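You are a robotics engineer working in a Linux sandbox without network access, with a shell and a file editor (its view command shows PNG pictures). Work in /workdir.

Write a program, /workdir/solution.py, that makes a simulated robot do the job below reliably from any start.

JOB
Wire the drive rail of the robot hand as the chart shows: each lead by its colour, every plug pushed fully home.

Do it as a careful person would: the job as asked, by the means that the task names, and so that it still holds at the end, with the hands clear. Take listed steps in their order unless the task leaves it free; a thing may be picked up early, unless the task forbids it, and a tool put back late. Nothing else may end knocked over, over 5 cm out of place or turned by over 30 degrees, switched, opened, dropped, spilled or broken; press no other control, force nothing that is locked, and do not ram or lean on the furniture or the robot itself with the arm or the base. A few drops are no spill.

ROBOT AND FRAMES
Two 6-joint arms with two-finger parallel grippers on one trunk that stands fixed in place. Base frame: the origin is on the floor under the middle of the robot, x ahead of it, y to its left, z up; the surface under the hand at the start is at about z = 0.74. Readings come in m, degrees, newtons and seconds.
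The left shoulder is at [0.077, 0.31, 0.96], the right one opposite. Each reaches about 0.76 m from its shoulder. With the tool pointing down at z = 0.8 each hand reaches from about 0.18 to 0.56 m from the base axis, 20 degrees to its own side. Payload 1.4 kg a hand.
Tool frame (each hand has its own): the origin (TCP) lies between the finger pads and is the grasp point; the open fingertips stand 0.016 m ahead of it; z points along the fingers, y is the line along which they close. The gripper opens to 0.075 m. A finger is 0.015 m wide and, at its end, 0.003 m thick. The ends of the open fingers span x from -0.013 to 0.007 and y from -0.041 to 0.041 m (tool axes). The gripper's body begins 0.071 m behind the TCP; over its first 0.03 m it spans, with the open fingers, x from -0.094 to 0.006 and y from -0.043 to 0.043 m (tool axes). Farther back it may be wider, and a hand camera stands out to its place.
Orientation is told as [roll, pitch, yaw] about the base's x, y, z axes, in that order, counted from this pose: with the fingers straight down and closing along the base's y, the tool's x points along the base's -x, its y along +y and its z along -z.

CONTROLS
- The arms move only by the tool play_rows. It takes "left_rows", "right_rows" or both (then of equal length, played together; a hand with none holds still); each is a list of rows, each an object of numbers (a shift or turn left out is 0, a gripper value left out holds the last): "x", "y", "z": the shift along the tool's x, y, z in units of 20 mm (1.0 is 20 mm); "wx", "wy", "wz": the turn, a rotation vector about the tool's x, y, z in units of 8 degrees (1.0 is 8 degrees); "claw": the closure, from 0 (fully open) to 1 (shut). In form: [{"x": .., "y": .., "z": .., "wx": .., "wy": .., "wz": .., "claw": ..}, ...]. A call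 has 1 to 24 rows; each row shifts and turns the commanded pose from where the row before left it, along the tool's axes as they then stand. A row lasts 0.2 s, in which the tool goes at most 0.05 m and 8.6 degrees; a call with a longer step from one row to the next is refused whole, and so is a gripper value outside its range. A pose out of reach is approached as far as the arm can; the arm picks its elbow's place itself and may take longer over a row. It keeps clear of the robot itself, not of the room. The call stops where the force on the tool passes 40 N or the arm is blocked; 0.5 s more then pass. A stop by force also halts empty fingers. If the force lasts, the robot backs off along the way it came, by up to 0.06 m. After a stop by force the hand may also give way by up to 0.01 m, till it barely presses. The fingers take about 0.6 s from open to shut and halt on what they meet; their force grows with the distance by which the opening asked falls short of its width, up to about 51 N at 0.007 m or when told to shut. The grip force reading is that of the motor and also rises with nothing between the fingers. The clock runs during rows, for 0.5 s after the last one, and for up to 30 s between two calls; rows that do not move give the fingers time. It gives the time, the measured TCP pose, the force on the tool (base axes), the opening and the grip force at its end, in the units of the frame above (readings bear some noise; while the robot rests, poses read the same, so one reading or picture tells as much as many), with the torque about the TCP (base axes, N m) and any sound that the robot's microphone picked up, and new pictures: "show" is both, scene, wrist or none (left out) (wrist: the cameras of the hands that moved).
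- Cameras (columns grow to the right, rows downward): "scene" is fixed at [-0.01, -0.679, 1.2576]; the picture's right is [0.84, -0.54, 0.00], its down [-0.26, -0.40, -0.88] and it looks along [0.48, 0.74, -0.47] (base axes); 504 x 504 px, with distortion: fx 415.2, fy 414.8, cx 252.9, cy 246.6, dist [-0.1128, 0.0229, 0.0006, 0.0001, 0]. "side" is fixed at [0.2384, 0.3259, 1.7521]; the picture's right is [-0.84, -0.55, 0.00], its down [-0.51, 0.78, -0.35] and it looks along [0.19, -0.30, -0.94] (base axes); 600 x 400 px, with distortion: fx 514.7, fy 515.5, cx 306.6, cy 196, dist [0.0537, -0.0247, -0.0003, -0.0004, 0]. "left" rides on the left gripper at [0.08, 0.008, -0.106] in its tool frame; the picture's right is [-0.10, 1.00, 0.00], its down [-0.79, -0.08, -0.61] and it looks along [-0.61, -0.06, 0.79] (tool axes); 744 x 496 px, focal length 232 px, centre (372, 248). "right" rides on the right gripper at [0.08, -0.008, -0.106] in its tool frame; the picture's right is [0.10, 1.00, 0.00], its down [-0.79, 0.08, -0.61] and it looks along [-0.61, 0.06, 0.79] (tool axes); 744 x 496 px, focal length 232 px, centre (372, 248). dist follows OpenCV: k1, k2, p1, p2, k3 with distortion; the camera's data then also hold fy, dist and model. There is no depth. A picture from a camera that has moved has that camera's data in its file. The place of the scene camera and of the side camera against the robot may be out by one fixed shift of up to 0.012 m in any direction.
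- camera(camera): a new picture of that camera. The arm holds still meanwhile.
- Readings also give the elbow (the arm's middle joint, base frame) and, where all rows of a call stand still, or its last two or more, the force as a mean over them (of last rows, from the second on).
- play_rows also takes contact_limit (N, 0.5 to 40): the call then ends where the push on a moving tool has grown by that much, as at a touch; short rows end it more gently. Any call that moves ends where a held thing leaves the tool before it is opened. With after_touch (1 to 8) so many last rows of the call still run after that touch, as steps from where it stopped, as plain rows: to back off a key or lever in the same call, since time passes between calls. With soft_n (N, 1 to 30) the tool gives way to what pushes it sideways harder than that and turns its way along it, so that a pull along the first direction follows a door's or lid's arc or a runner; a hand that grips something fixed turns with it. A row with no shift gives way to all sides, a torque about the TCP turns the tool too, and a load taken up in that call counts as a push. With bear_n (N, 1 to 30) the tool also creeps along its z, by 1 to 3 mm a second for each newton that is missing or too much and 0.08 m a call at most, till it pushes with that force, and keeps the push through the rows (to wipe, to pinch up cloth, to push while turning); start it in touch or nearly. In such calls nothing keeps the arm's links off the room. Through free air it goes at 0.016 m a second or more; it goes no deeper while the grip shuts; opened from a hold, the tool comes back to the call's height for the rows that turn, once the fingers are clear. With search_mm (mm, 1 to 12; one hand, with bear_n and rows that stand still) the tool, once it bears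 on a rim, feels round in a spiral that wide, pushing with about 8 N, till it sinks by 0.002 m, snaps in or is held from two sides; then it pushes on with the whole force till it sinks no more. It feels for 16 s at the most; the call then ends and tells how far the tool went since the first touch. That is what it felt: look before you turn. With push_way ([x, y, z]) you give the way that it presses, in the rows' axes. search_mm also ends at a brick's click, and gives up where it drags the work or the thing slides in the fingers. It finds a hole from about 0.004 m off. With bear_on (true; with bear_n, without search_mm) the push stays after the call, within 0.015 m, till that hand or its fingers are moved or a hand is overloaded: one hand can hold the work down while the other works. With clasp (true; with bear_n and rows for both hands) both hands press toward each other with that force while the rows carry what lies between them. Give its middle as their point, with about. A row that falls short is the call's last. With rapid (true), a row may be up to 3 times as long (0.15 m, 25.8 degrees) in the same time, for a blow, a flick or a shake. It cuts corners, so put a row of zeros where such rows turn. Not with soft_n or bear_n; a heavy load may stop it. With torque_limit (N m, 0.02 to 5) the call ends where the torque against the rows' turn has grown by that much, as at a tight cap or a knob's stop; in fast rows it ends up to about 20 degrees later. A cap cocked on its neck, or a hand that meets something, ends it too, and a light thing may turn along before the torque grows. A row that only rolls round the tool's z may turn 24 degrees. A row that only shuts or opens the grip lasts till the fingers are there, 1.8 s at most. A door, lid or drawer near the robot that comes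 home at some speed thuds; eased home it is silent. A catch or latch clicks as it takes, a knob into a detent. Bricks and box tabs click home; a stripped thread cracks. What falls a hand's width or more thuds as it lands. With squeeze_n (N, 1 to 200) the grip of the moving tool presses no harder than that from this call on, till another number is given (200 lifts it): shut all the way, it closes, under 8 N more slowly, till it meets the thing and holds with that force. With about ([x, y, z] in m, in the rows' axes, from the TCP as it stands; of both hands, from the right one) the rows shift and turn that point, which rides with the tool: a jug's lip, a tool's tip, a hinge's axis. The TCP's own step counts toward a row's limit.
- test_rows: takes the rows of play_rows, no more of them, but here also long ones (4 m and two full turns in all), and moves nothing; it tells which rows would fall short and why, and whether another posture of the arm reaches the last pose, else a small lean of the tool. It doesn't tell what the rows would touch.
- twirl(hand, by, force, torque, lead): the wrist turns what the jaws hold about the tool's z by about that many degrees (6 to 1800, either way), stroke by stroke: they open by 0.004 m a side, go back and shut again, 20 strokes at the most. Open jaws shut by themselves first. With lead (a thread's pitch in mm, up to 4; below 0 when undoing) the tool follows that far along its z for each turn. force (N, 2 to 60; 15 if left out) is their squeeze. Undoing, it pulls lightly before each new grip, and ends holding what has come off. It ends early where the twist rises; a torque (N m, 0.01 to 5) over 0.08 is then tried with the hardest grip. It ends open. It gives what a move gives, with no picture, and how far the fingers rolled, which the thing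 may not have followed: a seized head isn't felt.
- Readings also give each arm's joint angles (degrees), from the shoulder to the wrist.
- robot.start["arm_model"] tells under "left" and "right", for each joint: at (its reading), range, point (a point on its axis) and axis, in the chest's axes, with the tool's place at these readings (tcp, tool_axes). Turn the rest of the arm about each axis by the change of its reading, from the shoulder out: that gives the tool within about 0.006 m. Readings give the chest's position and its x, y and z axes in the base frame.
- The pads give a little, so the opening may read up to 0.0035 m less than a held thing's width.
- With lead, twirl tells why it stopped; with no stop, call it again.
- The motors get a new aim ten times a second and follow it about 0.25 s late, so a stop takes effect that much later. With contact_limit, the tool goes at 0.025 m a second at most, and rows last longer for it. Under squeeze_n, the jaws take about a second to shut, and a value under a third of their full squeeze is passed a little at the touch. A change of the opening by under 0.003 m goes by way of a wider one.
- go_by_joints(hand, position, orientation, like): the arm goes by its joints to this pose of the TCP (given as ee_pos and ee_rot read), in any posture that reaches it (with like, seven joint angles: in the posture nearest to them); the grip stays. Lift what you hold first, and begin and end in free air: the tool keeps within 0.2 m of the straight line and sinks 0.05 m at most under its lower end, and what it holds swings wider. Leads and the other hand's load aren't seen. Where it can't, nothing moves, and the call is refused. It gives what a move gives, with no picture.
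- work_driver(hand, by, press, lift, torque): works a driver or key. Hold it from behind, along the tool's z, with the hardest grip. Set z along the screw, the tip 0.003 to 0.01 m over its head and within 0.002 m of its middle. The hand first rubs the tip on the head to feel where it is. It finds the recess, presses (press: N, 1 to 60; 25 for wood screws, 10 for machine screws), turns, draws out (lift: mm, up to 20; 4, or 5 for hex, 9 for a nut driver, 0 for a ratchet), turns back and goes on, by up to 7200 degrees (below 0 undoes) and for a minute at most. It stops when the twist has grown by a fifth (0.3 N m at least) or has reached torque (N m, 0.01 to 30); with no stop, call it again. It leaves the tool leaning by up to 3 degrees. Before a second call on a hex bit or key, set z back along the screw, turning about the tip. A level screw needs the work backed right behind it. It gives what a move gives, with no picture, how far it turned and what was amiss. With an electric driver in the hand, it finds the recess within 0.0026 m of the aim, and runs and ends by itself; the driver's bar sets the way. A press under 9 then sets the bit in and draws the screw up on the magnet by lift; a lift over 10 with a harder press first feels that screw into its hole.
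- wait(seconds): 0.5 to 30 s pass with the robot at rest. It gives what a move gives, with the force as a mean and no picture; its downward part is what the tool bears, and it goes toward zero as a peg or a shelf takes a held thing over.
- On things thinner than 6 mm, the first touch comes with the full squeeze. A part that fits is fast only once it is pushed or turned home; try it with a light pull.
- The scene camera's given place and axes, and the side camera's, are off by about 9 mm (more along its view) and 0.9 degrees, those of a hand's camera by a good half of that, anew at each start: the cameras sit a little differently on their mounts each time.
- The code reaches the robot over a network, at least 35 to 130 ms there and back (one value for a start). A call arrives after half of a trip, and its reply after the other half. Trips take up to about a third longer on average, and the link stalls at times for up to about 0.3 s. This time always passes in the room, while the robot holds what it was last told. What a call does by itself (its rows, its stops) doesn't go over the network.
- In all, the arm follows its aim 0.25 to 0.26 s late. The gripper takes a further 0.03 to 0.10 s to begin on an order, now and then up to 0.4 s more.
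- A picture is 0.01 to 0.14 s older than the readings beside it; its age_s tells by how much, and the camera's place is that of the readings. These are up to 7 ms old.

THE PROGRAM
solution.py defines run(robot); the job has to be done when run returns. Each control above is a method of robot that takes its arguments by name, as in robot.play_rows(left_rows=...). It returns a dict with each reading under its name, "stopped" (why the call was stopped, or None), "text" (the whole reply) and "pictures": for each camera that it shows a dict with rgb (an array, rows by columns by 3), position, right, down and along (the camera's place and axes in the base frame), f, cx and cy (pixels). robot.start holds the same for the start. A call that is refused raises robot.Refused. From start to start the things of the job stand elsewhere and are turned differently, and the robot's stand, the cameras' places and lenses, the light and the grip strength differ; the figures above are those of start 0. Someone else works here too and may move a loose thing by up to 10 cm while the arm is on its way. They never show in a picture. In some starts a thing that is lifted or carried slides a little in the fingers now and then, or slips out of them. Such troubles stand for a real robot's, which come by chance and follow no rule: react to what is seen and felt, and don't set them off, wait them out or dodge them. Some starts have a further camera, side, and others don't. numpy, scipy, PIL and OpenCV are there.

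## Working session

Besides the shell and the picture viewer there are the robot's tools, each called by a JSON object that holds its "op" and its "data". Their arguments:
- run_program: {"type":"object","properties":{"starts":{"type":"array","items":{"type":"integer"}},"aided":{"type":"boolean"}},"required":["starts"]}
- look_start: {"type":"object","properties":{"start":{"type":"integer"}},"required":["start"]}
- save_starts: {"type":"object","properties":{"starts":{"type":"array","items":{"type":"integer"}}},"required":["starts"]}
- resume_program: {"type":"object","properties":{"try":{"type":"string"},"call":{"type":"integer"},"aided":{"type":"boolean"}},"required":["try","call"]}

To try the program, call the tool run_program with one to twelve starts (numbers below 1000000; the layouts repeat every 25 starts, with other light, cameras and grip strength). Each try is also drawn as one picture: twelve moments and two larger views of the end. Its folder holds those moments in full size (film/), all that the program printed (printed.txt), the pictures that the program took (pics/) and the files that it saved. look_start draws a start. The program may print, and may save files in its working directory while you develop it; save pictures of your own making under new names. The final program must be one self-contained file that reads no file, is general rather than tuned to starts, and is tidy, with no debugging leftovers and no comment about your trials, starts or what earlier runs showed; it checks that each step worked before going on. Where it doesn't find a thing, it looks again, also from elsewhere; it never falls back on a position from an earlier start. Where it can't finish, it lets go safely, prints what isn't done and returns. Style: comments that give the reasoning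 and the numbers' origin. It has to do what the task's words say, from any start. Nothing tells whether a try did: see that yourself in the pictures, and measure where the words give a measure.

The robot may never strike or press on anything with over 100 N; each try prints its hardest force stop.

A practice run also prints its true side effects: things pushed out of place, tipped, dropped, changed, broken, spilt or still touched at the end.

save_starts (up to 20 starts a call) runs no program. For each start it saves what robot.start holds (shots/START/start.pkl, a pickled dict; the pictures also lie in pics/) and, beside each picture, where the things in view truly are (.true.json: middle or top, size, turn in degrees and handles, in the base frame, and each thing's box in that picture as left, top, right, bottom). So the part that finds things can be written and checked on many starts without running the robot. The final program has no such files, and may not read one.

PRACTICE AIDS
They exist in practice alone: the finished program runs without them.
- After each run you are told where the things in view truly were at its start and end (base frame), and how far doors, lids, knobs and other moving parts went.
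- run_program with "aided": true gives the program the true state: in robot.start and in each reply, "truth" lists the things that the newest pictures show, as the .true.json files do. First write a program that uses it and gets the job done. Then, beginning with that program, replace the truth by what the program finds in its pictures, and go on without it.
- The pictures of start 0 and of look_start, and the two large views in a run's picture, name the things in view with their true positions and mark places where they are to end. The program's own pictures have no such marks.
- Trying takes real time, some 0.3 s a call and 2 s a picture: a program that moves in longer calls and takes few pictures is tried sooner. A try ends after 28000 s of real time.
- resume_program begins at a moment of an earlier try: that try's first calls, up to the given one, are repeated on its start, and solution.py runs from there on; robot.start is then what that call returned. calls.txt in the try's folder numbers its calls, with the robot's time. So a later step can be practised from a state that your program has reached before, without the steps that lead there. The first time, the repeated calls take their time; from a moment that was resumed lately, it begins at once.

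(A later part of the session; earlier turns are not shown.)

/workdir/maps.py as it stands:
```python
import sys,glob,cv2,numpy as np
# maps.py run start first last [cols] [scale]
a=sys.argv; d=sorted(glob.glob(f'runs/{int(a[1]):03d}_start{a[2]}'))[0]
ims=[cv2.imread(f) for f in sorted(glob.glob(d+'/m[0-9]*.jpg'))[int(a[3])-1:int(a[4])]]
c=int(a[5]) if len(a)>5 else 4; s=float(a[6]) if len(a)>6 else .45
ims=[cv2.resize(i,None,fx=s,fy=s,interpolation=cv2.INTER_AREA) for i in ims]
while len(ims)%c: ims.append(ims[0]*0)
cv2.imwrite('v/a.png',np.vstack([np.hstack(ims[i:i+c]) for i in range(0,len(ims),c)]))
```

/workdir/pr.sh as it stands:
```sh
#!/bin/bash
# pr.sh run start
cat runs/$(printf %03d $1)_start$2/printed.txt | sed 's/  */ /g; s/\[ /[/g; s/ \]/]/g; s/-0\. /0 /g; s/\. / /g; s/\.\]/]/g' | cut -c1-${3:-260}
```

View /workdir/start0/pics/000_scene.png

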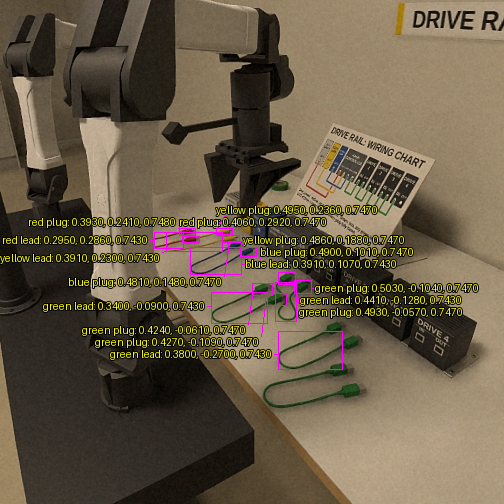

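```bash
cd /workdir && ls runs/012_start0 | head -20; ls runs/012_start0/m*.jpg | wc -l; ls runs/012_start4/m*.jpg | wc -l; ./pr.sh 12 0 110 | grep -E '^( m|==| plan)'; python maps.py 12 0 1 42 7 .27
```

```text
calls.txt
d001.png
d002.png
d003.png
d004.png
d005.png
d006.png
d007.png
d008.png
d009.png
d010.png
d011.png
d012.png
d013.png
d014.png
d015.png
d016.png
d017.png
d018.png
d019.png
49
76
 m1 survey rryyggggggbb n 46
 m2 survey rryyggggggggbb n 46
 m3 survey yyggggggggbb n 45
 plan ['0:5.1', '78:2.2', '151:0.2', '330:1.4', '427:10.1', '521:11.6', '615:0.0']
== ('green', 615, 669)
 m4 green 669 crowd 0.000 right [-164 -668.5 6.4] [3.7 -1 -18.9] gggggggb n 34
 m5 partner [3 95.8 640.7] len 288/297 ygggggggbb n 42
 m6 green 615 crowd 0.001 right [-90.9 -611.7 6.8] [-2.6 -0.8 37.3] ggggggg n 33
 m7 done [2.5] len 312/323 yyggggggbb n 44
 plan ['0:5.1', '78:2.2', '151:0.2', '330:1.4', '427:10.1', '521:0.1']
== ('green', 521, 575)
 m8 green 575 crowd 0.000 right [-82 -583.1 6.8] [0.4 -1.1 -2.7] ggggggb n 33
 m9 partner [11.1 2193.2 2839.2] len 288/298 yygggggbb n 40
 m10 green 521 crowd 0.000 right [-32.3 -517.3 7.5] [0.4 -1.2 13.4] gggggb n 38
 m11 done [3.5] len 309/322 yyggggbb n 43
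 plan ['0:5.0', '78:2.2', '151:0.2', '330:1.4', '427:0.1']
== ('green', 427, 481)
 m12 green 481 crowd 0.006 right [-119.4 -394.3 6.6] [-0.3 -0.8 3.3] yyggggbb n 36
 m13 partner [-1.3 13.1 64.5] len 291/298 ryygggbb n 40
 m14 partner [13.4 27.2 87.5] len 294/301 ygggbb n 36
 m15 partner [7.1 26.4 59.7] len 291/299 rrygggbb n 36
 m16 green 427 crowd 0.051 right [-107.9 -356.9 6.8] [-1.6 -0.5 66.3] yygggbb n 41
 m17 partner [-0.8 9.7 60.3] len 288/297 rryygggbb n 41
 m18 partner [20.1 31.1 65.8] len 291/301 ygggbb n 37
 m19 partner [7.6 21 53.9] len 291/299 rrygggbb n 36
 m20 partner [37.3] len 297/307 rrg n 32
 m21 green 427 crowd 0.040 right [-108.6 -356 6.9] [-0.8 -0.2 66.5] yygggbb n 40
 m22 partner [1.5 11.6 50.8] len 288/297 rryygggbb n 40
 m23 partner [18.4 27.2 61.7] len 288/302 ygggbb n 36
 m24 partner [5.7 16.3 49.4] len 291/300 rrygggbb n 35
 m25 partner [35.2] len 297/307 rrg n 32
 m26 green 427 crowd 0.027 right [-109.5 -354.3 6.9] [-0.8 -0.6 67.6] yygggbb n 39
 miss [-11.7 -3 -2.4] [-3.1 0.5 0.8] [-0.7 0.2 1.1] F10 [3.9 -0.5 0.2]
 miss F0 [1.6 0.8 -1.9] [-9.6 -2 -1.9] [-4.2 0.4 0.7] [-1.8 0.1 0.9] F10 [3.9 -0.9 0.5]
 m27 done [2.6] len 306/323 rryyggbb n 42
 plan ['0:5.0', '78:2.1', '151:0.1', '330:0.1']
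== ('green', 330, 387)
 m28 green 387 crowd 0.000 right [-42.6 -389.2 7.2] [-0.2 -1.2 11.6] yyggbb n 38
 m29 partner [23.7] len 273/298 rryygbb n 37
 m30 green 330 crowd 0.000 right [-41.1 -326.8 6.5] [-1.5 0.5 11.9] yygbb n 39
 m31 done [6.1] len 306/324 rryybb n 37
 plan ['0:4.9', '78:2.1', '151:0.1']
== ('blue', 151, 292)
 m32 blue 151 crowd 0.000 left [-65.6 -137.1 6.9] [0 0.2 10.7] ryybb n 29
 m33 partner rryyb n 36
 m34 blue 292 crowd 0.000 left [-32.2 -196.1 6.7] [0 0.9 -3.3] yyb n 39
 m35 done rryy n 42
 plan ['0:2.9', '78:0.0']
== ('yellow', 78, 254)
 m36 yellow 254 crowd 0.000 left [-59.5 -96.1 6.5] [0 0.3 -10] rryy n 28
 m37 partner rry n 37
 m38 yellow 78 crowd 0.000 left [-61.9 -47.6 6.2] [0 0.4 39.9] rry n 23
 m39 done rr n 36
 plan ['0:0.8']
== ('red', 0, 216)
 m40 red 0 crowd 0.000 left [-131 7 6.6] [0 0.2 20.9] rr n 23
 m41 partner r n 35
 m42 red 216 crowd 0.047 left [-97 -127.5 7] [0.1 0.4 -12.4] r n 24
 m43 partner r n 34
 m44 red 216 crowd 0.002 left [-125.8 -168.9 6.7] [0 -0.8 -57.2] r n 27
 miss [-9.1 -1.8 1.7] [-5.4 0.1 -0.7] [-2.2 1.1 0.4] F10 [3.9 1.8 1.4]
 m45 done n 34
 m46 end n 25
 m47 end n 36
 m48 end n 37
 m49 end n 27
```

View /workdir/v/a.png

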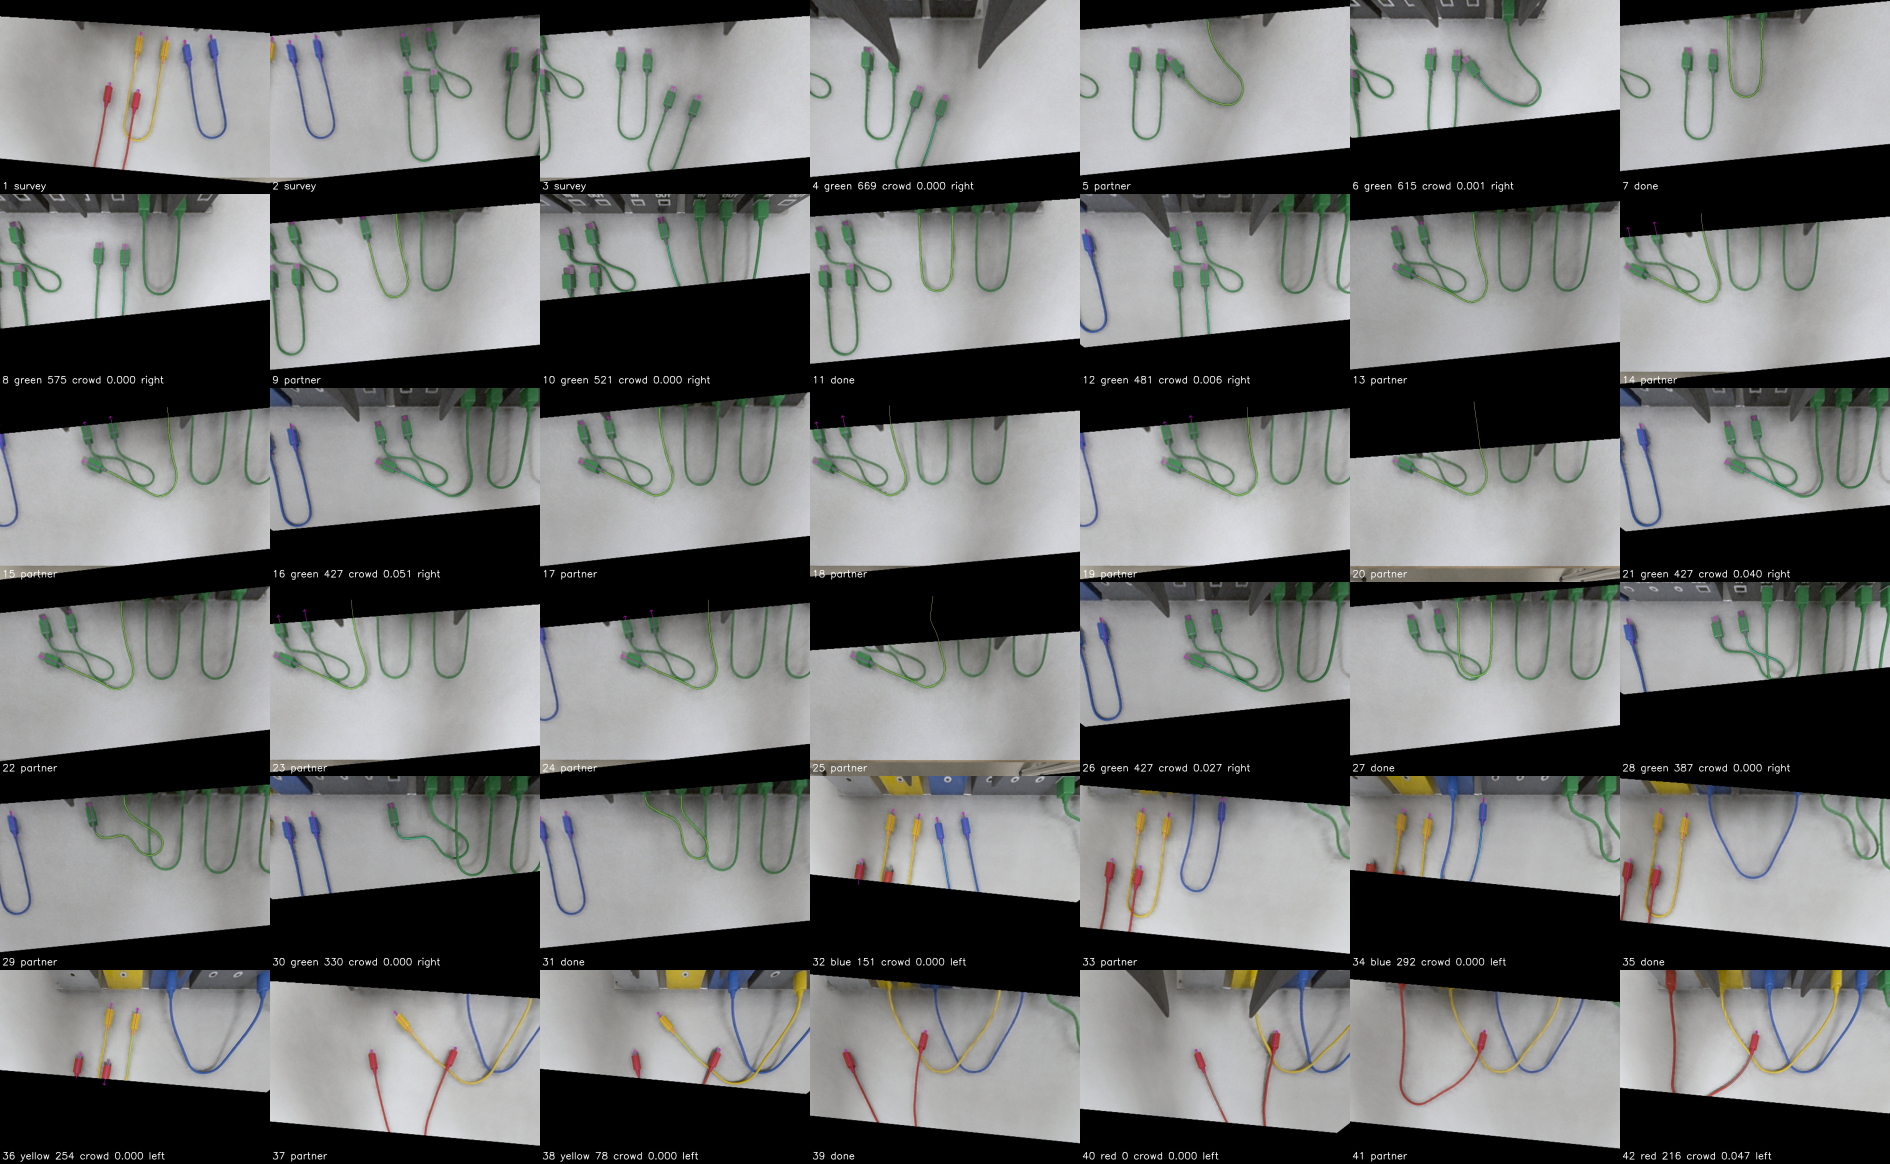

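```bash
cd /workdir && ./pr.sh 12 4 100 | grep -E '^( m|==)' | grep -vE 'partner|survey|anew|done'; python maps.py 12 4 1 72 9 .21
```

```text
== ('green', 330, 387)
 m4 green 387 crowd 0.000 right [-60.3 -384 7.2] [1 -1 -6.3] yyggggggbb n 42
 m6 green 330 crowd 0.000 left [-31.3 -329.4 7] [-0.5 -0.8 12.3] gggbb n 42
== ('green', 427, 481)
 m8 green 481 crowd 0.000 right [-130.1 -495 6.6] [1.6 -1.3 -2] yggggggbb n 34
 m10 green 427 crowd 0.023 right [-49.6 -400.3 6.8] [-2.1 -1.1 28.8] ygggbb n 41
 m12 green 427 crowd 0.000 right [-51.4 -405.2 6.5] [-1 -0.9 30.5] ygggbb n 42
== ('green', 521, 575)
 m14 green 521 crowd 0.000 right [-83.5 -551 7] [0.4 -0.6 -3.6] ggggbb n 35
 m16 green 575 crowd 0.000 right [-67.7 -604.7 7.1] [0.6 -0.6 -41] gb n 29
== ('green', 615, 669)
 m18 green 669 crowd 0.000 right [-162.1 -684.5 6.7] [1.6 -1.2 -13.6] ggb n 28
 m20 green 669 crowd 0.000 right [-166.7 -683.3 6.4] [3.1 -0.7 -13] gg n 17
 m22 green 669 crowd 0.000 right [-162.2 -685.2 6.6] [3.2 -1 -12.8] gg n 20
 m24 green 669 crowd 0.000 right [-161.3 -685.1 6.7] [1.2 -1.1 -13.6] ggbb n 29
 miss [1.1 -1.7 -11] [-0.6 -1.3 -4] [-2.3 0.2 -1.2] F10 [3.4 -0.4 1]
 m26 green 615 crowd 0.000 right [-119.5 -600.4 6.9] [0.7 -1 -2.3] ggbb n 26
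 m28 green 669 crowd 0.000 right [-135.6 -711.1 7.1] [-0.1 0.2 -78.8] gb n 25
 m30 green 669 crowd 0.000 right [-137.6 -711.9 6.9] [-1 0.5 -80.3] gb n 24
 m32 green 669 crowd 0.000 right [-137.6 -711.9 7] [-0.4 0.4 -79.8] gb n 25
 m34 green 669 crowd 0.000 right [-137.3 -711.7 6.9] [-0.4 0.2 -83.2] g n 24
 m36 green 669 crowd 0.000 right [-137.3 -711.6 7.1] [-0.3 0.2 -82.3] g n 24
 m38 green 669 crowd 0.000 right [-137.3 -711.6 7] [-1 -0.1 -83.1] gb n 24
 m40 green 669 crowd 0.000 right [-156.8 -701 7] [-1 -0.3 -87.1] gbb n 26
 m42 green 669 crowd 0.000 right [-156.8 -700.9 6.9] [-0.7 -0.8 -86.7] gbb n 26
== ('yellow', 78, 254)
 m44 yellow 78 crowd 0.000 left [-122.4 -136.7 6.3] [0 0.4 5] rryybb n 23
 m46 yellow 254 crowd 0.000 left [-104.4 -191.6 6.3] [0 -0.5 -51.2] rrybb n 29
== ('red', 0, 216)
 m48 red 216 crowd 0.000 left [-40.7 -4.3 6.5] [0 -0.2 -2.9] rrbb n 21
 m50 red 0 crowd 0.000 left [-53.6 10.4 6.7] [0 -0.7 55.4] rb n 20
== ('blue', 151, 292)
 m55 blue 292 crowd 0.000 left [-74 -284 7.3] [0 -0.2 5.5] bb n 35
 m57 blue 151 crowd 0.047 left [-60 -218.8 7.2] [0 -0.5 27.5] b n 31
 m59 blue 151 crowd 0.000 None [-131.8 -232.9 7.2] [0 -0.6 71.1] b n 31
 m61 blue 151 crowd 0.000 None [-161.9 -226 7.5] [-0.1 -0.9 79.5] b n 29
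 m63 blue 151 crowd 0.000 None [-163 -223.3 8.2] [-0.1 -1 79.6] b n 29
 m65 blue 151 crowd 0.000 None [-164.5 -220.2 7.8] [-0.1 -0.8 81.3] b n 29
 m67 blue 151 crowd 0.000 None [-163.6 -220 8] [-0.1 -0.9 81.7] b n 29
 m69 blue 151 crowd 0.000 None [-166.4 -216 7.4] [-0.1 -1.2 80.3] b n 30
 m71 blue 151 crowd 0.000 None [-166.3 -215.5 8] [-0.1 -0.8 81.7] b n 30
 m73 end b n 25
 m74 end n 32
 m75 end n 33
 m76 end n 27
```

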